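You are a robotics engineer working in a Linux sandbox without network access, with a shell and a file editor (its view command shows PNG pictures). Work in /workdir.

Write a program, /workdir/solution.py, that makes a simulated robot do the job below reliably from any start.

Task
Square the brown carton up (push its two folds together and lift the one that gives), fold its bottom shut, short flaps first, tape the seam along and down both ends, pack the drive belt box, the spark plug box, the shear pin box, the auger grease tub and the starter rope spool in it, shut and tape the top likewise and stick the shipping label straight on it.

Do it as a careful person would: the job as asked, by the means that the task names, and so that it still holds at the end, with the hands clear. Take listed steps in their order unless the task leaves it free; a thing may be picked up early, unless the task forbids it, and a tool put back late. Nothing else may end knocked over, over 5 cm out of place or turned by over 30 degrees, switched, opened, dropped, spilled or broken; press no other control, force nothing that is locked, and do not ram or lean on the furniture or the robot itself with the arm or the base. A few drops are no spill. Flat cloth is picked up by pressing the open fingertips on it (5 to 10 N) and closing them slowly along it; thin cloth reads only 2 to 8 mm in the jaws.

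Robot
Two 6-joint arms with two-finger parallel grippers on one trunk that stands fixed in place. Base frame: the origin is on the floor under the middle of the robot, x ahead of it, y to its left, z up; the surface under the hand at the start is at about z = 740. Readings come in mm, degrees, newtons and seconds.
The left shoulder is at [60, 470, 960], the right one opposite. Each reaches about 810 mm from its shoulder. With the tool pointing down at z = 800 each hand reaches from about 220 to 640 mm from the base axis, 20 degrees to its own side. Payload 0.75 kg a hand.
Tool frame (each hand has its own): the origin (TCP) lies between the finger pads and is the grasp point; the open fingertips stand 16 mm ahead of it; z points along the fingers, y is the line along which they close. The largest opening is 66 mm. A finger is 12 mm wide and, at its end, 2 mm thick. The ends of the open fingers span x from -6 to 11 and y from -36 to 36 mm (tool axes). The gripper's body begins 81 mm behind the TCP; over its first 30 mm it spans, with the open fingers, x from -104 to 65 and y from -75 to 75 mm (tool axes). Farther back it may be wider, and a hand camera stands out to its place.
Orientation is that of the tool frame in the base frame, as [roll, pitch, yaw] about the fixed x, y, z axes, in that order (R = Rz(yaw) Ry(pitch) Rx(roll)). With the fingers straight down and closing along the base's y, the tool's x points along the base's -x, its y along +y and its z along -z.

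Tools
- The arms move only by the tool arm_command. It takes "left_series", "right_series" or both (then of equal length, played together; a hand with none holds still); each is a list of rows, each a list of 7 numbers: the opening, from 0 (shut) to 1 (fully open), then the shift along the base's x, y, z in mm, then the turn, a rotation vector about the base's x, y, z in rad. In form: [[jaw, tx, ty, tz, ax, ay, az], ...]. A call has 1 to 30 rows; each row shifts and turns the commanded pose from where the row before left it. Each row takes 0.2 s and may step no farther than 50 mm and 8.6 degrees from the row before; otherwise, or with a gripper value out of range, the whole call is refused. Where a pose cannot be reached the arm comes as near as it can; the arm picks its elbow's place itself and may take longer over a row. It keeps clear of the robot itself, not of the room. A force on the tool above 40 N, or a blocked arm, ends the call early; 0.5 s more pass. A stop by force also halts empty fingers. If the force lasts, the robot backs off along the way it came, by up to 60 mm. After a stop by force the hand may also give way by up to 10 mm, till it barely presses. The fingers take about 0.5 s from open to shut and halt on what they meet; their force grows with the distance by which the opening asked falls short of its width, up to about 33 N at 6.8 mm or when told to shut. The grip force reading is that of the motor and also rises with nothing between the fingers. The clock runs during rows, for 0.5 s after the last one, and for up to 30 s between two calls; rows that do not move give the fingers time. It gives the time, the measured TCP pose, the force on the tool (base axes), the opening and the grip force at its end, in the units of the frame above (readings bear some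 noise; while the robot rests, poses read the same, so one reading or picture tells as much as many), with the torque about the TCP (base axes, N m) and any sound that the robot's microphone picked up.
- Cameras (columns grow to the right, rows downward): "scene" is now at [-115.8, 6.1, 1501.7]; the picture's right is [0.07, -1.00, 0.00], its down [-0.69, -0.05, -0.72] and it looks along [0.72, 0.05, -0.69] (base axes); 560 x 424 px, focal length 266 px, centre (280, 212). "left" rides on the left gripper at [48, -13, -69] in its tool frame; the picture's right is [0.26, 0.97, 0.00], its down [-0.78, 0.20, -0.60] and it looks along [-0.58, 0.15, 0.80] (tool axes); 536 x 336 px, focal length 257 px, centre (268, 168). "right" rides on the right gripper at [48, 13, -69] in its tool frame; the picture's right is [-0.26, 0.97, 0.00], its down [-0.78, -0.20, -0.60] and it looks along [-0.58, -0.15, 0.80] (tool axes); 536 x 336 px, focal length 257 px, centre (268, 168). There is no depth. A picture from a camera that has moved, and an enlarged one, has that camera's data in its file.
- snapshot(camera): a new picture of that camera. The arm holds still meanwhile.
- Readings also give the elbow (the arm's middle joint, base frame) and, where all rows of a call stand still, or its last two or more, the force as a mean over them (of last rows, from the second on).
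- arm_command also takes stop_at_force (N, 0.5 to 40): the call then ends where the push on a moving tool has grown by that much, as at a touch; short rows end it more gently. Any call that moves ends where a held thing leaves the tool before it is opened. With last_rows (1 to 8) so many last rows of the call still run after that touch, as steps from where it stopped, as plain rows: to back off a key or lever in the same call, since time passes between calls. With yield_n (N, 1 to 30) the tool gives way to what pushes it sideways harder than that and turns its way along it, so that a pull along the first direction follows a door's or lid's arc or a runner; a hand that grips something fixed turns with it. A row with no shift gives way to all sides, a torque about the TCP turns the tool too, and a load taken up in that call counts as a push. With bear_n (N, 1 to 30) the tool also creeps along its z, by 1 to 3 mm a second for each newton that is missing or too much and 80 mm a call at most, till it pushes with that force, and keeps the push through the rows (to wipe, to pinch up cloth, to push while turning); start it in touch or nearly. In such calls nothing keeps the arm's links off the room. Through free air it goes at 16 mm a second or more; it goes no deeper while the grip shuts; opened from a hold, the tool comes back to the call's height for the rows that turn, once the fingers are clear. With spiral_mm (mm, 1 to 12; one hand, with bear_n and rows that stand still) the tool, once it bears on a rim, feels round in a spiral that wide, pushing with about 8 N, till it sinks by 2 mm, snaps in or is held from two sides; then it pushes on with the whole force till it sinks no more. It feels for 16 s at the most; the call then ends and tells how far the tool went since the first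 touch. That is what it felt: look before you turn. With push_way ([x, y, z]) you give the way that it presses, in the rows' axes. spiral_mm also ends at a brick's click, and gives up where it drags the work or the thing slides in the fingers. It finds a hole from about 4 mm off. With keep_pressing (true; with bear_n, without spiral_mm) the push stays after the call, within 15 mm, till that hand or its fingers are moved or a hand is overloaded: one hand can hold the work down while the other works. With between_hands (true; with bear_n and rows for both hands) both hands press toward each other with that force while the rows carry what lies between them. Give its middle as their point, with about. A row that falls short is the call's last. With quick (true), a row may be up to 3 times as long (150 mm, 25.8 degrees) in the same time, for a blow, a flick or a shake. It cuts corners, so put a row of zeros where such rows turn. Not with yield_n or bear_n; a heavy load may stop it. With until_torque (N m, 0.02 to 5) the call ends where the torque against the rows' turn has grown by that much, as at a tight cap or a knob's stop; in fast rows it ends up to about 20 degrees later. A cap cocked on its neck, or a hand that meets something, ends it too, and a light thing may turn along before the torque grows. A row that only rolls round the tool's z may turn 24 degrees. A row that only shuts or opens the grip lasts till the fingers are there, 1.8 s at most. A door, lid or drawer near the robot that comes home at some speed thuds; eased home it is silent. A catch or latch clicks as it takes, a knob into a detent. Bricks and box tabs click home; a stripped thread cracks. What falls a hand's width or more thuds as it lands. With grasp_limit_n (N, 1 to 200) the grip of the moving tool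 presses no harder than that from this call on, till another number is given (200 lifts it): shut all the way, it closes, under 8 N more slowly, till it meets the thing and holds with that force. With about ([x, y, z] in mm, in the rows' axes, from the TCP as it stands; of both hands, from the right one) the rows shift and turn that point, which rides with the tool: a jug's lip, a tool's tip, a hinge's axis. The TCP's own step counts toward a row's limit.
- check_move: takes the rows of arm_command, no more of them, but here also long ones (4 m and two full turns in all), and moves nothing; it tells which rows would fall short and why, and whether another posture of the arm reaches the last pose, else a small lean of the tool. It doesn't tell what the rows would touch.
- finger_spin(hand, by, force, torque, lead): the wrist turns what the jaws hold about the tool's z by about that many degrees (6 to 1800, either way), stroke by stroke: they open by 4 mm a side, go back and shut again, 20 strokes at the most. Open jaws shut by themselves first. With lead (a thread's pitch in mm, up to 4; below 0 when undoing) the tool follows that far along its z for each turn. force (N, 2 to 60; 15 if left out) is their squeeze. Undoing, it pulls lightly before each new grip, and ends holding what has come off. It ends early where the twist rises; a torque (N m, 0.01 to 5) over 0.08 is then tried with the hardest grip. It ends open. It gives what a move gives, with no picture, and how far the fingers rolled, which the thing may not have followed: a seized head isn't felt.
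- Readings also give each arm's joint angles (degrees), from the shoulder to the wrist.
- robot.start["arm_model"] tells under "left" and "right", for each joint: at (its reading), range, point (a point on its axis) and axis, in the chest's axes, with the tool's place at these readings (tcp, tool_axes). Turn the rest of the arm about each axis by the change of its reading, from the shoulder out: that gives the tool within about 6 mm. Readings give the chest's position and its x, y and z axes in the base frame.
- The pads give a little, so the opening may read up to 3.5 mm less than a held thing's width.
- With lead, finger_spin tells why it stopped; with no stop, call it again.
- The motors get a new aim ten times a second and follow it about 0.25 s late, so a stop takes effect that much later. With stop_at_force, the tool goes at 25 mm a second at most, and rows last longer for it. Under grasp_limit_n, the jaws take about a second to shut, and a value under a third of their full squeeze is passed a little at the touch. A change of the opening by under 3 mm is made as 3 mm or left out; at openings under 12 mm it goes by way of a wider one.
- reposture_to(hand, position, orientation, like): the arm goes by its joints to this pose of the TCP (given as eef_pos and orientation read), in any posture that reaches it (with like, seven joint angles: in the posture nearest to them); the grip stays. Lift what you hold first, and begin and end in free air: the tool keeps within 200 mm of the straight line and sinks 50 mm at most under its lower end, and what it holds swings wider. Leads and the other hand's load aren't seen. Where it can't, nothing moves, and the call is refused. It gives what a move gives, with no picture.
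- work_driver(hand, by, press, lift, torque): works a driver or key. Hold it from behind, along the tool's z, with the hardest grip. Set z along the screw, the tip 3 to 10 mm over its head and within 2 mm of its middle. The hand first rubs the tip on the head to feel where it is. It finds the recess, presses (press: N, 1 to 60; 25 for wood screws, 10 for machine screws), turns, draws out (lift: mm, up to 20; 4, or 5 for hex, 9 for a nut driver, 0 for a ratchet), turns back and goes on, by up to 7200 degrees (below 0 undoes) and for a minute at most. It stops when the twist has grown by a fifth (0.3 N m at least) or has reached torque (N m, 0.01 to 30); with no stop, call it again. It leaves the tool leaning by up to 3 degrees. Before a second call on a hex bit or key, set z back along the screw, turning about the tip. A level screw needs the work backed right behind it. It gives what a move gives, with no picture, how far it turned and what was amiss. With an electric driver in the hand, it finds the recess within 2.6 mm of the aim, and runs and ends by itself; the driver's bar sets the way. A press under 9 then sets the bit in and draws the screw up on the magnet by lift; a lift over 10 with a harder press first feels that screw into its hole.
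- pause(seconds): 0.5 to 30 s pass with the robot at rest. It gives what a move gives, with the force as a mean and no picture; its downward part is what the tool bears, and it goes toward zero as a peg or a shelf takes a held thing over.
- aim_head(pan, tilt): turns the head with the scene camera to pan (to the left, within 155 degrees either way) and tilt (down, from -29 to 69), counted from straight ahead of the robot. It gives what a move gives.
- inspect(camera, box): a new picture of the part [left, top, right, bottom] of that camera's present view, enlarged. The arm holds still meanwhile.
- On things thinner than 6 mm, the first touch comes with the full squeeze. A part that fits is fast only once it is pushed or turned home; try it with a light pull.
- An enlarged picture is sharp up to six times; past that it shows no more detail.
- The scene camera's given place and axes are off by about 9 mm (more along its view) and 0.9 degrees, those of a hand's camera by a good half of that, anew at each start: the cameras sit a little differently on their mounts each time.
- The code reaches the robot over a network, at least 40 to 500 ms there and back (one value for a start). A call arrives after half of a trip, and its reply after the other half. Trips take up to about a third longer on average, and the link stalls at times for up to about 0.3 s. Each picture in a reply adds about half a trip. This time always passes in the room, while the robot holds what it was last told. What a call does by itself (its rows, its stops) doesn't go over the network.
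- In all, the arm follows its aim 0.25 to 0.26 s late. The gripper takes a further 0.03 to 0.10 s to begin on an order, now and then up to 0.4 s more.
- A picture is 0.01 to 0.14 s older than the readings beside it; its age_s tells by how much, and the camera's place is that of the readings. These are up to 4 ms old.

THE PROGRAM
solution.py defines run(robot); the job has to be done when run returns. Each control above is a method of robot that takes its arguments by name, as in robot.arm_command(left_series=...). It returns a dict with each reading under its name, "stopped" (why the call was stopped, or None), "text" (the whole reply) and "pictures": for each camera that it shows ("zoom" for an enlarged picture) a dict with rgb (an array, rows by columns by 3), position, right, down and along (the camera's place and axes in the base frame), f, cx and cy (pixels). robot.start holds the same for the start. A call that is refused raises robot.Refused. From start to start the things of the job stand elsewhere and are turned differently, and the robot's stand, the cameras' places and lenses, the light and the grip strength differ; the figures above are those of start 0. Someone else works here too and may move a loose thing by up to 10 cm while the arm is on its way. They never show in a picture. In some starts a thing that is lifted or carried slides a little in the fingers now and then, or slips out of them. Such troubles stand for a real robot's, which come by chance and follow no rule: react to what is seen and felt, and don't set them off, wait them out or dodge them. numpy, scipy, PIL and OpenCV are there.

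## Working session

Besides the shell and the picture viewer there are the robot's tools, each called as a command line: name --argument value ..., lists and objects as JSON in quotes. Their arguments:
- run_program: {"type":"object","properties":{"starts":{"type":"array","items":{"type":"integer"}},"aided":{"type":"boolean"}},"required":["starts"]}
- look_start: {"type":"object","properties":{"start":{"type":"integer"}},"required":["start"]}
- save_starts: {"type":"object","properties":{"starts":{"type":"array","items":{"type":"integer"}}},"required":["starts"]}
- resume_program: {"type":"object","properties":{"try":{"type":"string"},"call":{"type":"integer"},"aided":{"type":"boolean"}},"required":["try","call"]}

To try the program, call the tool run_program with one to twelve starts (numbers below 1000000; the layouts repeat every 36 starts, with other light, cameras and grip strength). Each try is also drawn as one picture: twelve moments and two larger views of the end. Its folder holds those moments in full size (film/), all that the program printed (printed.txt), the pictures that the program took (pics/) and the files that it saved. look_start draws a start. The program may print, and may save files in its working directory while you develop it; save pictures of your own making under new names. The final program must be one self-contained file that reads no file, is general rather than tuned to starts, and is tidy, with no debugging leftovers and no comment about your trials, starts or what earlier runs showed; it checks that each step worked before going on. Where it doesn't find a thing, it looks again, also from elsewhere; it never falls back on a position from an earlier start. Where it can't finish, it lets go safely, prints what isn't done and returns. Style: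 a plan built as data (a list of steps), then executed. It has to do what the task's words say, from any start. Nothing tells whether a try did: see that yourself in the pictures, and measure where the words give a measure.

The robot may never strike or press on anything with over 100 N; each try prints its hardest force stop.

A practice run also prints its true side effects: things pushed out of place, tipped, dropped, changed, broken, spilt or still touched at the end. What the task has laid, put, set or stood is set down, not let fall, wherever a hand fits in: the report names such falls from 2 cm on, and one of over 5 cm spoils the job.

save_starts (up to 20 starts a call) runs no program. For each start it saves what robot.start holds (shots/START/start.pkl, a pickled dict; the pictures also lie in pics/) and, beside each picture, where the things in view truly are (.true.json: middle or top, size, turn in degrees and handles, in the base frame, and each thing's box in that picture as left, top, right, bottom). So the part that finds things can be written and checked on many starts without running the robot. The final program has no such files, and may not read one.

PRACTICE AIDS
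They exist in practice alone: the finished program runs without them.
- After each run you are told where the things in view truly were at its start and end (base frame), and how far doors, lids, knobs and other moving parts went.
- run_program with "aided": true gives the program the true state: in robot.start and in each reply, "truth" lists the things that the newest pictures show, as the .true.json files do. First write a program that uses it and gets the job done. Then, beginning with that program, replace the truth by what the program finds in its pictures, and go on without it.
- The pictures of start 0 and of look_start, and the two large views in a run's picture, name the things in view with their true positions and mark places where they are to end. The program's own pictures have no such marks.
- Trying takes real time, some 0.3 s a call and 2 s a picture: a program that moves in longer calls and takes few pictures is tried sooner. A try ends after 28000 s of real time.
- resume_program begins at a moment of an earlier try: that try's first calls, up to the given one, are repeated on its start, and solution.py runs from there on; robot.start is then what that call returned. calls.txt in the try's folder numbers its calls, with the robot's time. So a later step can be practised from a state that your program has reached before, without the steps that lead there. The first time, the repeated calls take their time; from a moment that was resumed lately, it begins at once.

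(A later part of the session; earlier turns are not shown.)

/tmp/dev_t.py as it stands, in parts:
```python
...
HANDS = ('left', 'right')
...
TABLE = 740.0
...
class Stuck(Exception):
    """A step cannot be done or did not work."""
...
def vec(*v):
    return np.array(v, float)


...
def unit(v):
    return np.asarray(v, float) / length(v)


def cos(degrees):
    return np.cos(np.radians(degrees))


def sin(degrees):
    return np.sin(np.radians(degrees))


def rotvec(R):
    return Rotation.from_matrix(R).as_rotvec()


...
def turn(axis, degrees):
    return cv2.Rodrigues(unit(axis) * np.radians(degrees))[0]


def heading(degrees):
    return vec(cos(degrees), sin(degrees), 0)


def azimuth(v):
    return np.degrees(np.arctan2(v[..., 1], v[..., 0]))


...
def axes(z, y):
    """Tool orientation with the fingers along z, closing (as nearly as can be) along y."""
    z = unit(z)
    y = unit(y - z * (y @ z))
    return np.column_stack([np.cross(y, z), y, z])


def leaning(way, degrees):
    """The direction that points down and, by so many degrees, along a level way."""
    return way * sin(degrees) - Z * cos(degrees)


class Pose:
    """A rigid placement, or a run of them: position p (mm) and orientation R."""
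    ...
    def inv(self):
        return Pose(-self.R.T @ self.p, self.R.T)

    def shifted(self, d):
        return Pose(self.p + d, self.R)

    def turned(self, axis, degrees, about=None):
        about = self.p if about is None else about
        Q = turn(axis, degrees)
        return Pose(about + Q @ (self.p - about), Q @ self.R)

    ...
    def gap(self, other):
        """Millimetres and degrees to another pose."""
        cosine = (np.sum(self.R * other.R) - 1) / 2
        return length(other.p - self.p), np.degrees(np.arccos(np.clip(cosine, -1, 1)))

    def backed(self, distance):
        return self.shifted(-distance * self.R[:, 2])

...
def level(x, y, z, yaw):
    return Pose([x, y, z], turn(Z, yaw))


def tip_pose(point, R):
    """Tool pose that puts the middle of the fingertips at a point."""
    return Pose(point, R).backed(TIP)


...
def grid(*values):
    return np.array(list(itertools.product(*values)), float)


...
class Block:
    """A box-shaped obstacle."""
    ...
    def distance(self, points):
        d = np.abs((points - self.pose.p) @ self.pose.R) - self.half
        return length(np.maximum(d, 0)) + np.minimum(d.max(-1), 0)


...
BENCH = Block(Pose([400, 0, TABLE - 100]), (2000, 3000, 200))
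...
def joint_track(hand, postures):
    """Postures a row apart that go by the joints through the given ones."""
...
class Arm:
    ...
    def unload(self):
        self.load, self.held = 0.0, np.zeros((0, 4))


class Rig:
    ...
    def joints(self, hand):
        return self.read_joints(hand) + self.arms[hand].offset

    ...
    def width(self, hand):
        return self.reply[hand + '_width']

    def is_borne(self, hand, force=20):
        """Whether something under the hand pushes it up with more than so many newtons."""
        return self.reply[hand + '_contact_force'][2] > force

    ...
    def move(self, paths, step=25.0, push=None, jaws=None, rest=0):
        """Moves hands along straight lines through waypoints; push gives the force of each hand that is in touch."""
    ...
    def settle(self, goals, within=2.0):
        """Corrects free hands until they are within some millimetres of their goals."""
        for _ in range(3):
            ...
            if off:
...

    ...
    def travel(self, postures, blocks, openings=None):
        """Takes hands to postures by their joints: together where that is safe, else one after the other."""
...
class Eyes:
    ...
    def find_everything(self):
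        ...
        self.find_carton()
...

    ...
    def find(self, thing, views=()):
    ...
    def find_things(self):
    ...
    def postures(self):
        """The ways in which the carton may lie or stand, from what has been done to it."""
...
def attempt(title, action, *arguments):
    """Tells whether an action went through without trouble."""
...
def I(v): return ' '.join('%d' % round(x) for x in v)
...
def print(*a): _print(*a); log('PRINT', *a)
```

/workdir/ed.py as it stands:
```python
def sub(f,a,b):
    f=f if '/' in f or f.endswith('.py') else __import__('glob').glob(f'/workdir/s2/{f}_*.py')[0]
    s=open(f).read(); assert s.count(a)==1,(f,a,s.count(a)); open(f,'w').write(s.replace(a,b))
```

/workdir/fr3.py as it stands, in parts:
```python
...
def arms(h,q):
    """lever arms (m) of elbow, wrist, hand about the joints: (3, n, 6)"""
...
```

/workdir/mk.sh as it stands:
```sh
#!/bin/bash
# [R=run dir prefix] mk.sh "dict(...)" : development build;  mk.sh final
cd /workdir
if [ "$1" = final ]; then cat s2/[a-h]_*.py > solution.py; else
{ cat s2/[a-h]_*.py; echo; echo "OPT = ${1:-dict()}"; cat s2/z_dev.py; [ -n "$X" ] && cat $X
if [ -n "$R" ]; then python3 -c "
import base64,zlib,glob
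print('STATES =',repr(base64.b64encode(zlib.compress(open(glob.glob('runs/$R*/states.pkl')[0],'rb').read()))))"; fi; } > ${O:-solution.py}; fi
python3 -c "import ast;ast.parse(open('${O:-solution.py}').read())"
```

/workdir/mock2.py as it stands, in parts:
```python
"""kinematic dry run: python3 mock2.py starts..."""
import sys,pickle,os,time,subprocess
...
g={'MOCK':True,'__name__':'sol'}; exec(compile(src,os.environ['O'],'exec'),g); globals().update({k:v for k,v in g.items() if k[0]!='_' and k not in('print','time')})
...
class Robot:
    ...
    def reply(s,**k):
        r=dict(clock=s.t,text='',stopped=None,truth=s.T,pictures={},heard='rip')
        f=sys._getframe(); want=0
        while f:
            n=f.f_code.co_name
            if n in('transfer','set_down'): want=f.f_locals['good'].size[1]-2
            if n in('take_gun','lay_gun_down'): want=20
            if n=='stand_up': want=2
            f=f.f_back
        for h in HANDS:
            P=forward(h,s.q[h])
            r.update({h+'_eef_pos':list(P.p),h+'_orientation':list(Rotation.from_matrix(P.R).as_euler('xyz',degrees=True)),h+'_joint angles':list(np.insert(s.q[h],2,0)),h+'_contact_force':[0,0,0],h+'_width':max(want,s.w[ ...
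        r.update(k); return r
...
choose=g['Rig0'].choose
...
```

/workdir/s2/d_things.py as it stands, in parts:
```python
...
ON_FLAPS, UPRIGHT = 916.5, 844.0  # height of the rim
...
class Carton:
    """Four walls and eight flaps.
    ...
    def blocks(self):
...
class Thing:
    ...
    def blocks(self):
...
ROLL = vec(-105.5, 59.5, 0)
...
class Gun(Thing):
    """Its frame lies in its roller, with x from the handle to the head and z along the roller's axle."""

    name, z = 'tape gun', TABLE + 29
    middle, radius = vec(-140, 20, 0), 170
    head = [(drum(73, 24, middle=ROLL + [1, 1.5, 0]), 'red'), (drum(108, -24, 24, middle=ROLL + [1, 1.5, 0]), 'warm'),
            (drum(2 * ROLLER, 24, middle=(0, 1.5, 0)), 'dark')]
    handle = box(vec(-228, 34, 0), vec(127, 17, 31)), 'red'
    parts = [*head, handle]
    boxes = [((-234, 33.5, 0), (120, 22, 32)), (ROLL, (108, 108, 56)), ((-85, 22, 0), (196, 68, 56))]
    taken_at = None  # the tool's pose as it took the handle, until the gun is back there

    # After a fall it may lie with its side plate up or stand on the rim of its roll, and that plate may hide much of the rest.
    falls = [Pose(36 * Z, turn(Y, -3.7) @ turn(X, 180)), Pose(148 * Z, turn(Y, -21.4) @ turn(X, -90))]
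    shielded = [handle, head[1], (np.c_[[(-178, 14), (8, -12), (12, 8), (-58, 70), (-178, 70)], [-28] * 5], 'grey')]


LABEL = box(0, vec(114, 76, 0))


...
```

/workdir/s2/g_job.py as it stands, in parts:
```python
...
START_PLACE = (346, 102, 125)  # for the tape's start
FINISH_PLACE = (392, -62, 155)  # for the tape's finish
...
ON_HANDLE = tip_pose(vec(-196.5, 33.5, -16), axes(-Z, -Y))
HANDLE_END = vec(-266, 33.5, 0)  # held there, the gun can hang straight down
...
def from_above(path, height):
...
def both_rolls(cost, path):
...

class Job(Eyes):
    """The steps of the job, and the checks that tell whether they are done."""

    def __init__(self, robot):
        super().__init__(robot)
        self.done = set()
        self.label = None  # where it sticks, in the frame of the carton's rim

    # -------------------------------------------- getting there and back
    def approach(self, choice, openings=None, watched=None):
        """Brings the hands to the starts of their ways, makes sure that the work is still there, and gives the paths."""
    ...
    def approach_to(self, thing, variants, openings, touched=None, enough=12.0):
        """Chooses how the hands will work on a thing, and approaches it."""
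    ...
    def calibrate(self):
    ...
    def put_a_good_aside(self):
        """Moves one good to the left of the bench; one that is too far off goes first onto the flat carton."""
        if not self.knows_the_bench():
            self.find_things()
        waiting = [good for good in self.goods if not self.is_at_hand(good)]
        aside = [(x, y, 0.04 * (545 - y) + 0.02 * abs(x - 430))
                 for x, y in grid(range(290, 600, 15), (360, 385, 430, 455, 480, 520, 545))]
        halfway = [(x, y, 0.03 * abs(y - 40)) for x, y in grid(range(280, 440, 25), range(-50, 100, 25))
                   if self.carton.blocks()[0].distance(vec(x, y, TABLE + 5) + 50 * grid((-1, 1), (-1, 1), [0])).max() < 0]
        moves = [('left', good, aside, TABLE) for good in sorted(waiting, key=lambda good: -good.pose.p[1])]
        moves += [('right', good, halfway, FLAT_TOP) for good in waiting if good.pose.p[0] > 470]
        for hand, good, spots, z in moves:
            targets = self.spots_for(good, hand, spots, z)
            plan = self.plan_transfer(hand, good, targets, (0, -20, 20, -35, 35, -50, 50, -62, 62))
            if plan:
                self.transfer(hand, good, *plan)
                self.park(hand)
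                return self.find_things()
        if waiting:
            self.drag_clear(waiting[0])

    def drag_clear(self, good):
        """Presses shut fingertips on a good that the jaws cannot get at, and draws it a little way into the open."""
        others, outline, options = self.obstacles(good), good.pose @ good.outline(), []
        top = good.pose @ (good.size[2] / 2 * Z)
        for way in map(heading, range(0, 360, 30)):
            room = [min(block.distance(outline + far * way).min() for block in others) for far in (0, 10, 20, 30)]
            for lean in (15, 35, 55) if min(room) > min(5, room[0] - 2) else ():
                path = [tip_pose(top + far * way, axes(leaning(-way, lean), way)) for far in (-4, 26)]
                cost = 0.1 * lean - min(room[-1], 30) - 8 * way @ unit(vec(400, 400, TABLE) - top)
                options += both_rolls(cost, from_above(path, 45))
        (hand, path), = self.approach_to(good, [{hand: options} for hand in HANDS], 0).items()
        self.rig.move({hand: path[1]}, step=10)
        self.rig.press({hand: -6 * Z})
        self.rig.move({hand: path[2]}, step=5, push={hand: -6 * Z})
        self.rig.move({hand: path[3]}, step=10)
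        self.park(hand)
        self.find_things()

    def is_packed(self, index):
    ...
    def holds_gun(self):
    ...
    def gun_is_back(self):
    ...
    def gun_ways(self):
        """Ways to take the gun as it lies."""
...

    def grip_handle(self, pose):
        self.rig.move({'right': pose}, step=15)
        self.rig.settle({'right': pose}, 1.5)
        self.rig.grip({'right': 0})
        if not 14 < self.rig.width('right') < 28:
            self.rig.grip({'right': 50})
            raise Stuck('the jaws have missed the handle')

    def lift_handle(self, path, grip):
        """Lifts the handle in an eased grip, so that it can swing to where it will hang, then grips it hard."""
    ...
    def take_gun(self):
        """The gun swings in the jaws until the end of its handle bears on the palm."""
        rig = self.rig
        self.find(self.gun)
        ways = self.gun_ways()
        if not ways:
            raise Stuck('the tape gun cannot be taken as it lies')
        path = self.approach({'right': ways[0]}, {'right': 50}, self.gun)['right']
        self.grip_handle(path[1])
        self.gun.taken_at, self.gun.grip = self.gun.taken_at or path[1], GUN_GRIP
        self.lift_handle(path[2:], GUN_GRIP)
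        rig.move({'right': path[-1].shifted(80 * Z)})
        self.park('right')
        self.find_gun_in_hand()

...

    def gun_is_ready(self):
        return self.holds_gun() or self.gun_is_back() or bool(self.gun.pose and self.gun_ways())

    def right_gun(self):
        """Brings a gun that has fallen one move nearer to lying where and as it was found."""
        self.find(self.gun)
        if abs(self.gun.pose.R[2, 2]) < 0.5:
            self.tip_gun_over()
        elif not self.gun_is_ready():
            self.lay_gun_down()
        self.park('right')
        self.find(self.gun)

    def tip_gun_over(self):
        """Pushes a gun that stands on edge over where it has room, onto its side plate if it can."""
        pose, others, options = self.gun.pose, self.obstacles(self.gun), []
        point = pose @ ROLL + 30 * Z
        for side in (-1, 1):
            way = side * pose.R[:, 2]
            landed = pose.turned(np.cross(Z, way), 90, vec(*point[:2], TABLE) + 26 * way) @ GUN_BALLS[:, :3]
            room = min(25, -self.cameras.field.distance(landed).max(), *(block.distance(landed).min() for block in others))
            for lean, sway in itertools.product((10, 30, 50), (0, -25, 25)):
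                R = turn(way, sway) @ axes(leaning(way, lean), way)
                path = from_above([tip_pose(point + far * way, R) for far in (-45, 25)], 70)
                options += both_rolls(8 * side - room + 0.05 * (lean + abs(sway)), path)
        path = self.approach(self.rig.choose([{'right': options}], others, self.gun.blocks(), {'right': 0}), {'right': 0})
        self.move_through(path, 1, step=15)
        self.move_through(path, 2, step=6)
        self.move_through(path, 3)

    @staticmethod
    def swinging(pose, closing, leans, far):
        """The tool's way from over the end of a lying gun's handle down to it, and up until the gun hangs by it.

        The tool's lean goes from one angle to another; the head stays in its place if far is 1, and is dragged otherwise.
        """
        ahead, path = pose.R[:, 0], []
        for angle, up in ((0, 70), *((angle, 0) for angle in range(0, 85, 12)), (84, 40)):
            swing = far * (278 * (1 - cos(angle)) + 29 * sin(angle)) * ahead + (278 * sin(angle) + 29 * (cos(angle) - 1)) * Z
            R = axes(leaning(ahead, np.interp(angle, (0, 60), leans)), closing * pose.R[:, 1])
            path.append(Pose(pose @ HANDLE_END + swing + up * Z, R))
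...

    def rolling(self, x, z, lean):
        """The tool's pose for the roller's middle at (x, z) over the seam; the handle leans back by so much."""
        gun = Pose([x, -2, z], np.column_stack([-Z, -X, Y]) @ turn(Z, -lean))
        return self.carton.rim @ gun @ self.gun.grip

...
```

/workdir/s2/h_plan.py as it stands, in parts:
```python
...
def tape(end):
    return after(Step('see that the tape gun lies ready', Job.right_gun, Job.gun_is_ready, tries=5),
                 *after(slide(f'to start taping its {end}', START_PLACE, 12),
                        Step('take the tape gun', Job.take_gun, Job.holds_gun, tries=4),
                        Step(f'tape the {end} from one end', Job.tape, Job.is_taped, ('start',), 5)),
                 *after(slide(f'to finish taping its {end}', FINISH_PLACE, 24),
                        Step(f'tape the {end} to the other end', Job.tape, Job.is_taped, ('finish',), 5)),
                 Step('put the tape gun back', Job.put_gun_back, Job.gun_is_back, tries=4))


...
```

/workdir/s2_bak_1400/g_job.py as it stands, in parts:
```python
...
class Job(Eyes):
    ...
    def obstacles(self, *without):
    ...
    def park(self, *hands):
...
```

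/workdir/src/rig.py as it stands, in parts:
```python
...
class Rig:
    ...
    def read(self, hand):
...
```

View /tmp/a.png

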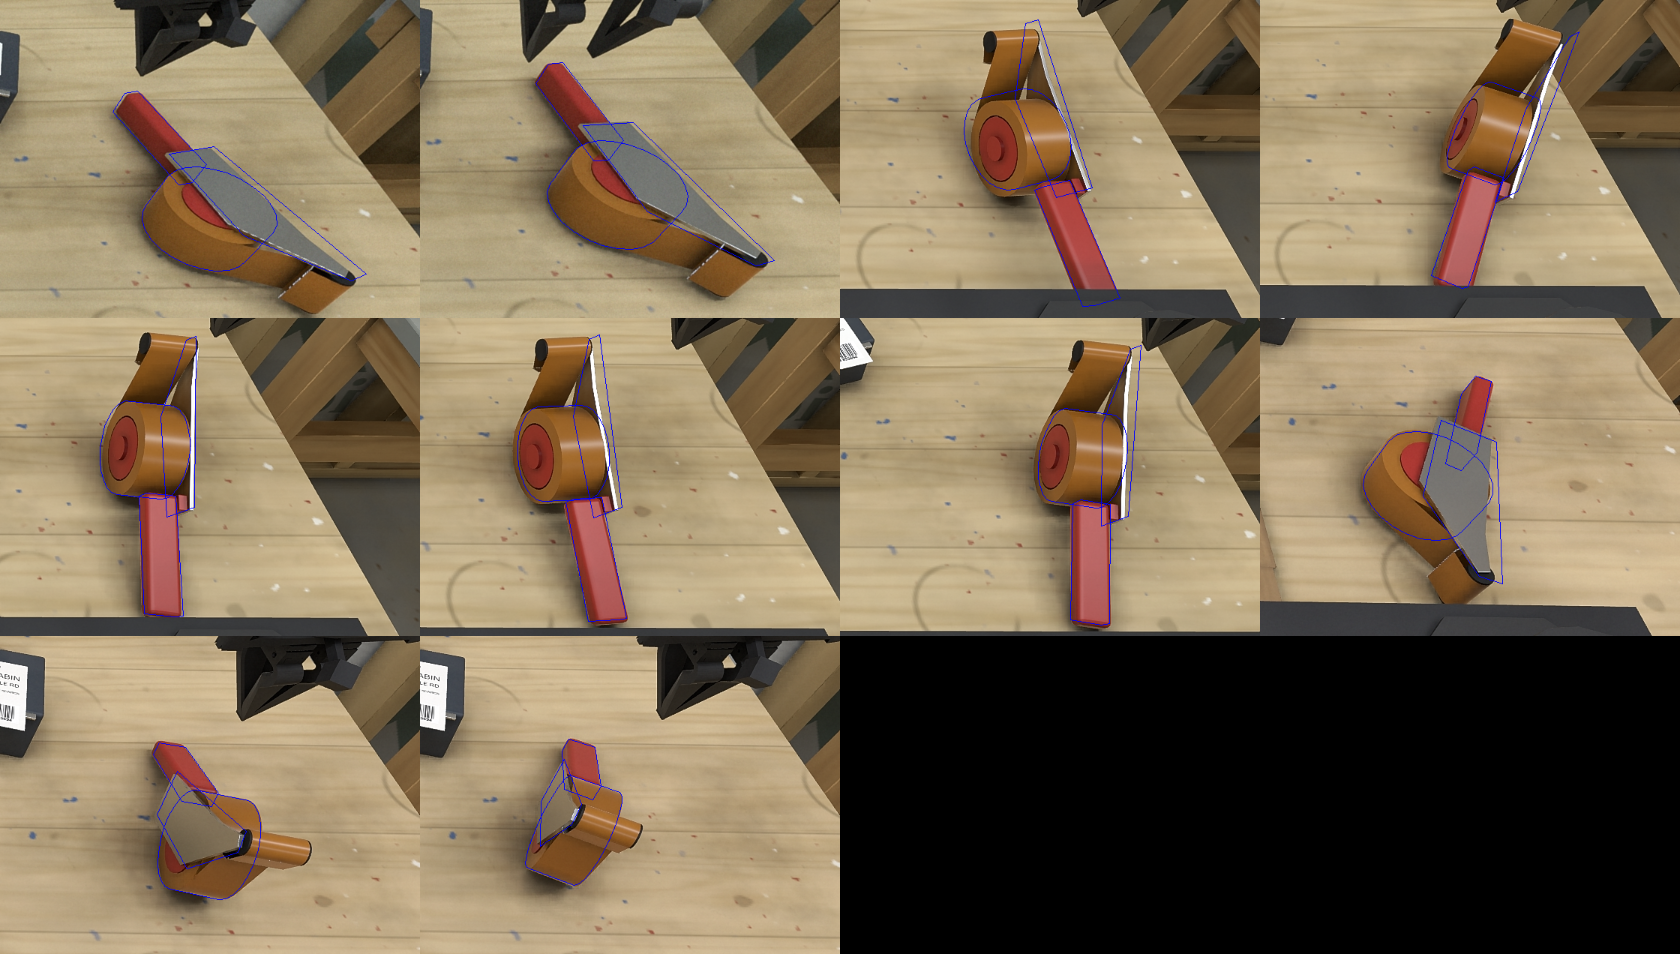

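```bash
cd /workdir && cat > p_fall4.py <<'EOF'
from ed import sub
s=open('s2/g_job.py').read()
a=s.index("    def gun_is_ready(self):"); b=s.index("    def rolling(self")
s=s[:a]+'''    def gun_is_ready(self):
        return self.holds_gun() or self.gun_is_back() or bool(self.gun.pose and roomy(self.gun_ways()))

    def right_gun(self):
        """Brings a gun that has fallen one move nearer to being taken again; without room for that, draws it into the open."""
        gun = self.gun
        self.find(gun)
        on_edge = abs(gun.pose.R[2, 2]) < 0.5
        if not (self.gun_is_ready() or (self.tip_gun_over() if on_edge else self.lay_gun_down())):
            self.drag_clear(gun, gun.pose @ ROLL + (54 if on_edge else 25) * Z, gun.taken_at.p + 100 * X, 60)
        self.park('right')
        self.find(gun)

    def room_for_gun(self, pose):
        points = pose @ self.gun.outline()
        return min(-self.cameras.field.distance(points).max(), *(b.distance(points).min() for b in self.obstacles(self.gun)))

    def tip_gun_over(self):
        """Rolls a gun that stands on edge past its balance, onto its side plate if it can; tells whether there is a way."""
        rig, pose, options = self.rig, self.gun.pose, []
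        for side in (-1, 1):
            way, point = side * pose.R[:, 2], pose @ vec(-210, 33.5, 0)
            axis, edge = np.cross(Z, way), vec(*point[:2], TABLE) + 20 * way
            room = min(20, self.room_for_gun(pose.turned(axis, 90, edge)))
            for lean, slant in grid((0, -20, 20, -40, 40), (-20, 0, -35)):
                grip = Pose(point, turn(axis, slant) @ axes(leaning(axis, lean), way))
                rolled = grip.turned(axis, 50, edge)
                path = [grip.backed(75), grip, grip.turned(axis, 25, edge), rolled, rolled.backed(45)]
                options += both_rolls(4 * side - room + 0.1 * abs(lean), [*path, path[-1].shifted(70 * Z)])
        ways = roomy(rig.ways('right', options, self.obstacles(self.gun), self.gun.blocks(), 60, 15))
        if ways:
            path = self.approach({'right': ways[0]}, {'right': 60})['right']
            self.grip_handle(path[1], 31)
            rig.move({'right': path[2:4]}, step=8)
            rig.grip({'right': 60})
            rig.move({'right': path[4:]}, step=12)
        return bool(ways)

    @staticmethod
    def swinging(pose, closing, leans, far):
        """The tool's way from over the end of a lying gun's handle down to it, and up until the gun hangs by it.

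        The tool's lean goes from one angle to another; the head stays in its place if far is 1, and is dragged otherwise.
        """
        ahead, path = heading(pose.yaw), []
        for angle, up in ((0, 70), *((angle, 0) for angle in range(0, 85, 12)), (84, 45)):
            swing = far * (278 * (1 - cos(angle)) + 29 * sin(angle)) * ahead + (278 * sin(angle) + 29 * (cos(angle) - 1)) * Z
            R = axes(leaning(ahead, np.interp(angle, (0, 60), leans)), closing * pose.R[:, 1])
            path.append(Pose(pose @ HANDLE_END + swing + up * Z, R))
        return path

    def plan_laying_down(self):
        """The best ways to lift the gun until it hangs and to lay it down near its place, and how the jaws close on it."""
        gun, plans = self.gun, []
        end, home = gun.pose @ HANDLE_END, gun.taken_at @ ON_HANDLE.inv()
        places = [home.shifted(vec(x, y, 2)).turned(Z, yaw, home @ HANDLE_END + vec(x, y, 0))
                  for x, y, yaw in grid((0, 40, 80), (0, -50, 50, -100, 100), (0, -25, 25))]
        places = [place for place in places if min(self.room_for_gun(place @ Pose(x * X)) for x in (0, 40)) > 20]
        for closing in (1, -1):
            lifts = [(0.1 * abs(lean) + 0.1 * abs(last) + 0.3 * abs(skew),
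                      self.swinging(gun.pose.turned(Z, skew, end), closing, (lean, last), far))
                     for lean, last, skew, far in grid((0, -25, 25, -45, 45), (0, -20, 20), (0, -18, 18), (1, 0.6, 0.2))]
            lays = [(0.03 * sum(home.gap(place)), self.swinging(place, closing, (0, 30), 1.15)) for place in places]
            ways = [roomy(self.rig.ways('right', options, self.obstacles(gun), gun.blocks(), 56, enough))
                    for options, enough in ((lifts, 12), (lays, 25))]
            plans += itertools.product(*ways, [closing])
        return min(plans, key=lambda plan: plan[0].score + plan[1].score, default=None)

    def lay_gun_down(self):
        """Lifts the gun by the end of its handle and lays it on its side plate; tells whether there is a way."""
        rig, plan = self.rig, self.plan_laying_down()
        if plan:
            lift, lay, closing = plan
            self.grip_handle(self.approach({'right': lift}, {'right': 56})['right'][1], 21)
            try:
                self.lift_handle(lift.path[2:], Pose(HANDLE_END, axes(X, closing * Y)))
                rig.travel({'right': lay.postures[-1]}, self.obstacles())
                rig.move({'right': lay.path[-2:3:-1]}, step=15)
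                rig.arms['right'].load = 2.0
                rig.move({'right': lay.path[3:0:-1]}, step=10)
            finally:
                rig.grip({'right': 56})
                rig.arms['right'].unload()
            rig.move({'right': lay.path[0]})
        return bool(plan)

'''+s[b:]
open('s2/g_job.py','w').write(s)
sub('g','''    def grip_handle(self, pose):
        self.rig.move({'right': pose}, step=15)
        self.rig.settle({'right': pose}, 1.5)
        self.rig.grip({'right': 0})
        if not 14 < self.rig.width('right') < 28:
            self.rig.grip({'right': 50})
            raise Stuck('the jaws have missed the handle')
''','''    def grip_handle(self, pose, width):
        rig = self.rig
        rig.move({'right': pose}, step=15)
        rig.settle({'right': pose}, 1.5)
        if rig.is_borne('right', 17):
            raise Stuck('the fingers have come down on the tape gun')
        rig.grip({'right': 0})
        if abs(rig.width('right') - width) > 7:
            rig.grip({'right': 50})
            raise Stuck('the jaws have missed the handle')
''')
sub('g',"self.grip_handle(path[1])\n","self.grip_handle(path[1], 21)\n")
sub('g','''class Job(Eyes):''','''def roomy(ways):
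    return [way for way in ways if way.margin > 5]


class Job(Eyes):''')
sub('g','''            self.drag_clear(waiting[0])

    def drag_clear(self, good):
        """Presses shut fingertips on a good that the jaws cannot get at, and draws it a little way into the open."""
        others, outline, options = self.obstacles(good), good.pose @ good.outline(), []
        top = good.pose @ (good.size[2] / 2 * Z)
        for way in map(heading, range(0, 360, 30)):
            room = [min(block.distance(outline + far * way).min() for block in others) for far in (0, 10, 20, 30)]
            for lean in (15, 35, 55) if min(room) > min(5, room[0] - 2) else ():
                path = [tip_pose(top + far * way, axes(leaning(-way, lean), way)) for far in (-4, 26)]
                cost = 0.1 * lean - min(room[-1], 30) - 8 * way @ unit(vec(400, 400, TABLE) - top)
                options += both_rolls(cost, from_above(path, 45))
        (hand, path), = self.approach_to(good, [{hand: options} for hand in HANDS], 0).items()
''','''            self.drag_clear(waiting[0], waiting[0].pose @ (waiting[0].size[2] / 2 * Z), vec(400, 400, TABLE), 30)
            self.find_things()

    def drag_clear(self, thing, top, toward, distance):
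        """Presses shut fingertips on the top of a thing that the jaws cannot get at, and draws it into the open."""
        others, outline, options = self.obstacles(thing), thing.pose @ thing.outline(), []
        for way in map(heading, range(0, 360, 30)):
            room = [min(block.distance(outline + far * way).min() for block in others) for far in range(0, distance + 1, 10)]
            for lean in (15, 35, 55) if min(room) > min(5, room[0] - 2) else ():
                path = [tip_pose(top + far * way, axes(leaning(-way, lean), way)) for far in (-4, distance - 4)]
                cost = 0.1 * lean - min(room[-1], 30) - distance / 4 * way @ unit(toward - top)
                options += both_rolls(cost, from_above(path, 45))
        choice = self.rig.choose([{hand: options} for hand in HANDS], others, thing.blocks(), dict.fromkeys(HANDS, 0))
        (hand, path), = self.approach(choice, dict.fromkeys(HANDS, 0), thing in self.goods and thing).items()
''')
sub('g','''        self.rig.move({hand: path[3]}, step=10)
        self.park(hand)
        self.find_things()
''','''        self.rig.move({hand: path[3]}, step=10)
        self.park(hand)
''')
sub('g','''            self.drag_clear(gun, gun.pose @ ROLL + (54 if on_edge else 25) * Z, gun.taken_at.p + 100 * X, 60)
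''','''            self.drag_clear(gun, gun.pose @ ROLL + (54 if on_edge else 25) * Z, gun.taken_at.p + 100 * X, 60)
''')
sub('d','''    shielded = [handle,''','''    shielded = [handle,''')
sub('d','''[-28] * 5], 'grey')]
''','''[-28] * 5], 'grey')]

    def outline(self):
        return np.vstack([points for points, _ in (*self.parts, *self.shielded)])
''')
sub('h',"Job.right_gun, Job.gun_is_ready, tries=5)","Job.right_gun, Job.gun_is_ready, tries=7)")
s=open('mock2.py').read()
s=s.replace("if n in('take_gun','lay_gun_down'): want=20","if n=='grip_handle': want=f.f_locals['width']\n            if n in('take_gun','lay_gun_down'): want=20")
open('mock2.py','w').write(s)
EOF
python3 p_fall4.py; cat > mfall.py <<'EOF'
from mock2 import *
g['Rig0'].choose=choose
import collections
rng=np.random.default_rng(int(sys.argv[1])); stat=collections.Counter(); times=collections.defaultdict(list); did=[]
os.makedirs('/tmp/mock/f'+sys.argv[1],exist_ok=True)
Job.find=lambda s,*a:0
od=Job.drag_clear
def drag(s,t,*a):
    oa=s.approach; got=[]
    def ap(c,*b): got.append(oa(c,*b)); return got[-1]
    s.approach=ap
    try: od(s,t,*a)
    finally: del s.approach
    p,=got[0].values(); t.pose=t.pose.shifted(p[2].p-p[1].p); did.append('drag')
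Job.drag_clear=drag
ot=Job.tip_gun_over
def tip(s):
    oa=s.approach; got=[]
    def ap(c,*b): got.append(oa(c,*b)); return got[-1]
    s.approach=ap
    try: ok=ot(s)
    finally: del s.approach
    if ok:
        p=got[0]['right']; P=s.gun.pose; ax=unit(rotvec(p[3].R@p[1].R.T)); way=np.cross(ax,Z); L=P.turned(ax,90,vec(*P.p[:2],TABLE)+26*way)
        s.gun.pose=level(*L.p[:2],TABLE,L.yaw)@(Pose(29*Z) if L.R[2,2]>0 else Gun.falls[0]); did.append('tip')
    return ok
Job.tip_gun_over=tip
ol=Job.lay_gun_down
def lay(s):
    plan=s.plan_laying_down(); ok=ol(s)
    if ok:
        T=plan[1].path[1]; yaw=azimuth(plan[1].path[5].p-T.p); s.gun.pose=level(*T.p[:2],769,yaw)@Pose(-HANDLE_END); did.append('lay'); margins.append(round(plan[1].margin))
    return ok
Job.lay_gun_down=lay; margins=[]
for k in range(int(sys.argv[1]),36,2):
    os.chdir('/workdir'); r=Robot(k); os.chdir('/tmp/mock/f'+sys.argv[1]); job=Job(r); job.calibrate(); job.find_everything()
    for good in job.goods: good.packed=True
    pl=[START_PLACE,FINISH_PLACE][k//2%2]; job.carton=Carton(level(*pl[:2],ON_FLAPS,pl[2]),90,[87,53,87,53],[0]*4)
    first=job.gun.pose; job.gun.taken_at=job.gun_ways()[0].path[1]; job.cameras.field=Block(Pose([480,0,TABLE]),(640,1540,600))
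    for n in range(6):
        kind=rng.choice(['A','B','C']); tilt=dict(A=Pose(29*Z),B=Gun.falls[0],C=Gun.falls[1])[kind]
        while True:
            P=level(0,0,TABLE,rng.uniform(0,360))@tilt; c=vec(rng.normal(430,70),rng.normal(-460,110),0); P=P.shifted(c-(P@vec(-141,50,0))*[1,1,0])
            if job.room_for_gun(P)>1: break
        job.gun.pose=P; t=time.time(); did.clear()
        try:
            for _ in range(7):
                if job.gun_is_ready(): break
                job.right_gun()
            else: raise Stuck('tries')
            stat[str(kind),' '.join(did)]+=1
        except Stuck as e:
            stat[str(kind),'FAIL']+=1; print(k,kind,I([*c[:2],P.yaw]),did,'end',I(job.gun.pose@HANDLE_END) if job.gun.pose else None,'place',I([*(first@HANDLE_END),first.yaw]),e); job.rig.arms['right'].unload(); job.gun.pose=P; attempt('p',job.park)
        times[str(kind)].append(time.time()-t)
print(sorted(stat.items()),{k:(round(float(np.mean(v)),1),round(max(v),1)) for k,v in times.items()},sorted(margins))
EOF
(python3 mfall.py 0 > /tmp/f0.txt 2>&1 & python3 mfall.py 1 > /tmp/f1.txt 2>&1; wait); cat /tmp/f0.txt /tmp/f1.txt; awk 'length>126{print FILENAME": "FNR" "length}' s2/[a-h]_*.py
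```

```text
2 C 485 -431 -146 ['drag', 'drag', 'drag', 'drag', 'drag', 'drag', 'drag'] end 646 -363 760 place 384 -489 769 16 tries
24 C 414 -421 -159 ['drag', 'drag', 'drag', 'drag', 'drag', 'drag', 'drag'] end 580 -407 760 place 250 -445 769 -1 tries
30 B 329 -227 -149 [] end 445 -177 759 place 250 -537 769 -2 the hands cannot get there
32 C 578 -498 -149 ['drag', 'drag', 'drag', 'drag', 'drag', 'drag', 'drag'] end 519 -436 760 place 250 -474 769 -3 tries
[(('A', ''), 28), (('A', 'lay'), 1), (('B', 'FAIL'), 1), (('B', 'drag drag drag lay'), 1), (('B', 'drag drag lay'), 2), (('B', 'drag lay'), 6), (('B', 'lay'), 32), (('C', 'FAIL'), 3), (('C', 'drag drag tip'), 1), (('C', 'drag tip'), 1), (('C', 'tip'), 19), (('C', 'tip lay'), 13)] {'C': (1.0, 2.2), 'B': (3.2, 16.1), 'A': (0.1, 2.8)} [17, 17, 17, 17, 17, 17, 17, 17, 17, 17, 17, 17, 18, 18, 18, 18, 18, 18, 18, 18, 18, 19, 19, 19, 19, 19, 19, 19, 19, 19, 19, 19, 19, 19, 19, 19, 19, 19, 20, 20, 21, 21, 21, 21, 21, 21, 21, 23, 23, 24, 24, 25, 25, 25, 25]
3 C 425 -564 -147 ['drag', 'drag', 'drag', 'drag', 'drag', 'drag', 'drag'] end 549 -414 760 place 252 -498 769 -6 tries
7 C 402 -429 -10 ['drag', 'drag', 'drag', 'drag', 'drag', 'drag', 'drag'] end 281 -468 760 place 252 -538 769 4 tries
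13 B 391 -475 12 [] end None place 254 -620 769 8 the right hand has no free way
23 A 394 -357 96 [] end None place 253 -505 769 5 the right hand has no free way
29 C 397 -241 -165 ['drag', 'drag', 'drag', 'drag', 'drag', 'drag', 'drag'] end 567 -240 760 place 249 -510 769 -5 tries
35 B 434 -306 -98 [] end 467 -185 759 place 250 -591 769 -1 the hands cannot get there
[(('A', ''), 30), (('A', 'FAIL'), 1), (('A', 'drag'), 1), (('A', 'drag drag'), 1), (('A', 'drag lay'), 1), (('A', 'lay'), 1), (('B', 'FAIL'), 2), (('B', 'drag lay'), 2), (('B', 'lay'), 29), (('C', 'FAIL'), 3), (('C', 'drag drag drag drag tip'), 1), (('C', 'drag drag tip'), 2), (('C', 'drag tip'), 3), (('C', 'drag tip lay'), 2), (('C', 'tip'), 21), (('C', 'tip lay'), 8)] {'B': (1.8, 5.8), 'A': (0.6, 6.2), 'C': (1.0, 4.1)} [17, 17, 17, 19, 19, 19, 19, 19, 19, 19, 19, 19, 19, 19, 20, 20, 20, 20, 20, 20, 20, 21, 21, 21, 21, 21, 21, 21, 21, 21, 21, 24, 24, 24, 24, 25, 25, 25, 25, 25, 25, 25, 25]
s2/d_things.py: 188 127
s2/g_job.py: 652 127
```

```bash
cd /workdir && python3 - <<'EOF'
s=open('mfall.py').read()
s=s.replace("for k in range(int(sys.argv[1]),36,2):","""ow=g['Rig0'].ways; last=[]
def ways(s,*a):
    r=ow(s,*a)
    if sys._getframe(1).f_code.co_name=='tip_gun_over' and not roomy(r): last[:]=[a]
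    return r
g['Rig0'].ways=ways
og=g['Rig0'].go
def go(s,hand,q,blocks):
    try: og(s,hand,q,blocks)
    except Stuck:
        tr=joint_track(hand,[s.joints(hand),q]); print('   go',I(s.joints(hand)),'->',I(q),'room',I(s.room(hand,tr,[BENCH,*blocks])),'bench',I(s.room(hand,tr,[BENCH]))); raise
g['Rig0'].go=go
for k in range(int(sys.argv[1]),36,2):""")
s=s.replace("job.rig.arms['right'].unload(); job.gun.pose=P;","kind=='C' and print('   ',[why(job.rig,'right',last[0][1][i:i+2],*last[0][2:5])[:2] for i in range(0,60,6)]); job.rig.arms['right'].unload(); job.gun.pose=P;")
open('mfall.py','w').write(s)
EOF
(python3 mfall.py 0 > /tmp/f0.txt 2>&1 & python3 mfall.py 1 > /tmp/f1.txt 2>&1; wait); cat /tmp/f0.txt /tmp/f1.txt | grep -v '^\[' | sed 's/ block\[[^]]*\]//g; s/ \[[-0-9 ]*\]//g' | cut -c1-520
```

```text
2 C 485 -431 -146 ['drag', 'drag', 'drag', 'drag', 'drag', 'drag', 'drag'] end 646 -363 760 place 384 -489 769 16 tries
    [(-13.1, 'touched step 3/15 ball 24/48'), (-32.8, 'touched step 4/15 ball 36/48'), (-11.3, 'q1@9/15'), (-43.9, 'touched step 4/15 ball 36/48'), (-26.8, 'touched step 3/15 ball 0/48'), (-12.0, 'touched step 8/15 ball 36/48'), (-17.9, 'touched step 9/15 ball 36/48'), (-32.8, 'touched step 4/15 ball 36/48'), (-29.0, 'touched step 9/15 ball 12/48'), (-38.0, 'touched step 5/15 ball 24/48')]
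24 C 414 -421 -159 ['drag', 'drag', 'drag', 'drag', 'drag', 'drag', 'drag'] end 580 -407 760 place 250 -445 769 -1 tries
    [(-8.0, 'touched step 3/15 ball 36/48'), (-32.8, 'touched step 4/15 ball 36/48'), (-2.6, 'fing step 7/15 ball 21/24'), (-43.9, 'touched step 4/15 ball 36/48'), (-23.3, 'q5@9/15'), (-8.0, 'touched step 3/15 ball 36/48'), (3.3, 'fing step 2/15 ball 17/24'), (-32.8, 'touched step 4/15 ball 36/48'), (-17.8, 'q4@14/15'), (-43.9, 'touched step 4/15 ball 36/48')]
30 B 329 -227 -149 end 445 -177 759 place 250 -537 769 -2 the hands cannot get there
32 C 578 -498 -149 ['drag', 'drag', 'drag', 'drag', 'drag', 'drag', 'drag'] end 519 -436 760 place 250 -474 769 -3 tries
    [(-32.4, 'fing step 9/15 ball 14/24'), (-32.8, 'touched step 4/15 ball 36/48'), (-36.2, 'fing step 9/15 ball 17/24'), (-43.9, 'touched step 4/15 ball 36/48'), (-29.8, 'fing step 9/15 ball 18/24'), (-7.9, 'fing step 3/15 ball 18/24'), (-14.4, 'fing step 3/15 ball 21/24'), (-32.8, 'touched step 4/15 ball 36/48'), (-18.0, 'q4@14/15'), (-38.0, 'touched step 5/15 ball 24/48')]
3 C 425 -564 -147 ['drag', 'drag', 'drag', 'drag', 'drag', 'drag', 'drag'] end 549 -414 760 place 252 -498 769 -6 tries
    [(-10.5, 'fing step 9/15 ball 21/24'), (-32.8, 'touched step 4/15 ball 36/48'), (-11.8, 'fing step 9/15 ball 21/24'), (-38.0, 'touched step 5/15 ball 26/48'), (-13.0, 'q1@3/15'), (-7.0, 'q2@13/15'), (-11.3, 'q1@9/15'), (-32.8, 'touched step 4/15 ball 36/48'), (-17.5, 'q4@14/15'), (-38.0, 'touched step 5/15 ball 24/48')]
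7 C 402 -429 -10 ['drag', 'drag', 'drag', 'drag', 'drag', 'drag', 'drag'] end 281 -468 760 place 252 -538 769 4 tries
    [(-5.8, 'touched step 4/15 ball 26/48'), (-32.8, 'touched step 4/15 ball 36/48'), (-10.3, 'sing'), (-38.0, 'touched step 5/15 ball 26/48'), (-23.8, 'shoulder'), (-5.8, 'touched step 4/15 ball 24/48'), (-7.4, 'sing'), (-32.8, 'touched step 4/15 ball 36/48'), (-13.0, 'body step 1/15 ball 36/48'), (-38.0, 'touched step 5/15 ball 24/48')]
   go 5 25 55 0 99 -7 -> -16 24 60 23 76 130 room 10 -2 -12 -20 -26 -32 -32 -30 -28 -26 -24 -22 -20 -18 -16 -14 -12 -8 1 9 17 26 34 bench 36 36 36 37 38 40 41 44 46 48 50 52 54 56 58 60 62 64 67 69 71 74 76
13 B 391 -475 12 end None place 254 -620 769 8 the right hand has no free way
   go 39 14 71 0 95 -58 -> -12 31 49 11 72 -22 room 6 1 13 0 4 5 3 23 38 51 63 67 71 76 bench 47 46 46 47 47 49 51 53 56 59 63 67 71 76
23 A 394 -357 96 end None place 253 -505 769 5 the right hand has no free way
29 C 397 -241 -165 ['drag', 'drag', 'drag', 'drag', 'drag', 'drag', 'drag'] end 567 -240 760 place 249 -510 769 -5 tries
    [(-8.0, 'touched step 3/15 ball 36/48'), (-32.8, 'touched step 4/15 ball 36/48'), (-1.0, 'fing step 2/15 ball 16/24'), (-43.9, 'touched step 4/15 ball 36/48'), (-17.3, 'q4@14/15'), (-8.0, 'touched step 3/15 ball 36/48'), (-17.7, 'fing step 10/15 ball 16/24'), (-32.8, 'touched step 4/15 ball 36/48'), (-27.6, 'fing step 10/15 ball 20/24'), (-43.9, 'touched step 4/15 ball 36/48')]
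35 B 434 -306 -98 end 467 -185 759 place 250 -591 769 -1 the hands cannot get there
```

```bash
cd /workdir && cat > p_fall5.py <<'EOF'
from ed import sub
sub('g',"(84, 45)):","(84, 80)):")
sub('g','''        for side in (-1, 1):
            way, point = side * pose.R[:, 2], pose @ vec(-210, 33.5, 0)
''','''        for side, x in grid((-1, 1), (-215, -250)):
            way, point = side * pose.R[:, 2], pose @ vec(x, 33.5, 0)
''')
sub('g',"grid((0, -20, 20, -40, 40), (-20, 0, -35))","grid((0, -15, 15, -30, 30), (-20, 0, -35))")
sub('g',"options += both_rolls(4 * side - room + 0.1 * abs(lean), [*path, path[-1].shifted(70 * Z)])","options += both_rolls(4 * side - room + 0.1 * (abs(lean) - x), [*path, path[-1].shifted(70 * Z)])")
sub('g','''            self.drag_clear(gun, gun.pose @ ROLL + (54 if on_edge else 25) * Z, gun.taken_at.p + 100 * X, 60)
''','''            inward = vec(380, -520, TABLE) - gun.pose @ HANDLE_END
            self.drag_clear(gun, gun.pose @ ROLL + (54 if on_edge else 25) * Z, inward, 60)
''')
sub('g','''            self.drag_clear(waiting[0], waiting[0].pose @ (waiting[0].size[2] / 2 * Z), vec(400, 400, TABLE), 30)
''','''            good = waiting[0]
            self.drag_clear(good, good.pose @ (good.size[2] / 2 * Z), vec(400, 400, TABLE) - good.pose.p, 30)
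''')
sub('g',"def drag_clear(self, thing, top, toward, distance):","def drag_clear(self, thing, top, liked, distance):")
sub('g','''that the jaws cannot get at, and draws it into the open."""''','''that the jaws cannot get at, and draws it into the open.

        Of the free directions, it favours those near the liked one.
        """''')
sub('g',"way @ unit(toward - top)","way @ unit(liked)")
sub('g','''"""Brings a gun that has fallen one move nearer to being taken again; without room for that, draws it into the open."""''','''"""Brings a fallen gun one move nearer to being taken again; without room for that, draws it into the open."""''')
sub('d',"# After a fall it may lie with its side plate up or stand on the rim of its roll, and that plate may hide much of the rest.","# After a fall it may lie with its side plate up or stand on the rim of its roll; that plate may hide much of the rest.")
EOF
python3 p_fall5.py; (python3 mfall.py 0 > /tmp/f0.txt 2>&1 & python3 mfall.py 1 > /tmp/f1.txt 2>&1; wait); cat /tmp/f0.txt /tmp/f1.txt | grep -v '^    \[' | cut -c1-700; X=x_fall.py ./mk.sh "dict(until='make room for the carton',cycles=7)"
```

```text
30 B 329 -227 -149 [] end 445 -177 759 place 250 -537 769 -2 the hands cannot get there
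[(('A', ''), 28), (('A', 'lay'), 1), (('B', 'FAIL'), 1), (('B', 'drag drag drag lay'), 1), (('B', 'drag drag lay'), 2), (('B', 'drag lay'), 6), (('B', 'lay'), 32), (('C', 'drag drag drag tip'), 1), (('C', 'drag tip'), 4), (('C', 'tip'), 19), (('C', 'tip lay'), 13)] {'C': (1.2, 3.1), 'B': (3.9, 19.5), 'A': (0.1, 3.4)} [17, 17, 17, 17, 17, 17, 17, 17, 17, 17, 17, 17, 18, 18, 18, 18, 18, 18, 18, 18, 18, 19, 19, 19, 19, 19, 19, 19, 19, 19, 19, 19, 19, 19, 19, 19, 19, 19, 20, 20, 21, 21, 21, 21, 21, 21, 21, 23, 23, 24, 24, 25, 25, 25, 25]
   go 39 15 63 0 102 -58 -> -6 31 42 8 78 -15 room 6 -2 10 13 16 19 20 25 52 79 93 102 106 111 bench 82 81 81 82 83 84 86 88 91 94 98 102 106 111
23 A 394 -357 96 [] end None place 253 -505 769 5 the right hand has no free way
35 B 434 -306 -98 [] end 467 -185 759 place 250 -591 769 -1 the hands cannot get there
[(('A', ''), 30), (('A', 'FAIL'), 1), (('A', 'drag'), 2), (('A', 'drag drag'), 1), (('A', 'lay'), 1), (('B', 'FAIL'), 1), (('B', 'drag lay'), 2), (('B', 'lay'), 30), (('C', 'drag drag drag drag tip'), 1), (('C', 'drag drag tip'), 2), (('C', 'drag drag tip drag lay'), 1), (('C', 'drag tip'), 4), (('C', 'drag tip drag lay'), 1), (('C', 'drag tip lay'), 2), (('C', 'tip'), 22), (('C', 'tip lay'), 7)] {'B': (2.3, 8.1), 'A': (0.6, 6.0), 'C': (1.5, 9.2)} [16, 16, 16, 17, 17, 19, 19, 19, 19, 19, 19, 19, 19, 19, 19, 20, 20, 20, 20, 20, 20, 20, 20, 20, 20, 21, 21, 21, 21, 21, 21, 23, 23, 23, 23, 23, 24, 24, 24, 24, 25, 25, 25, 25]
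```

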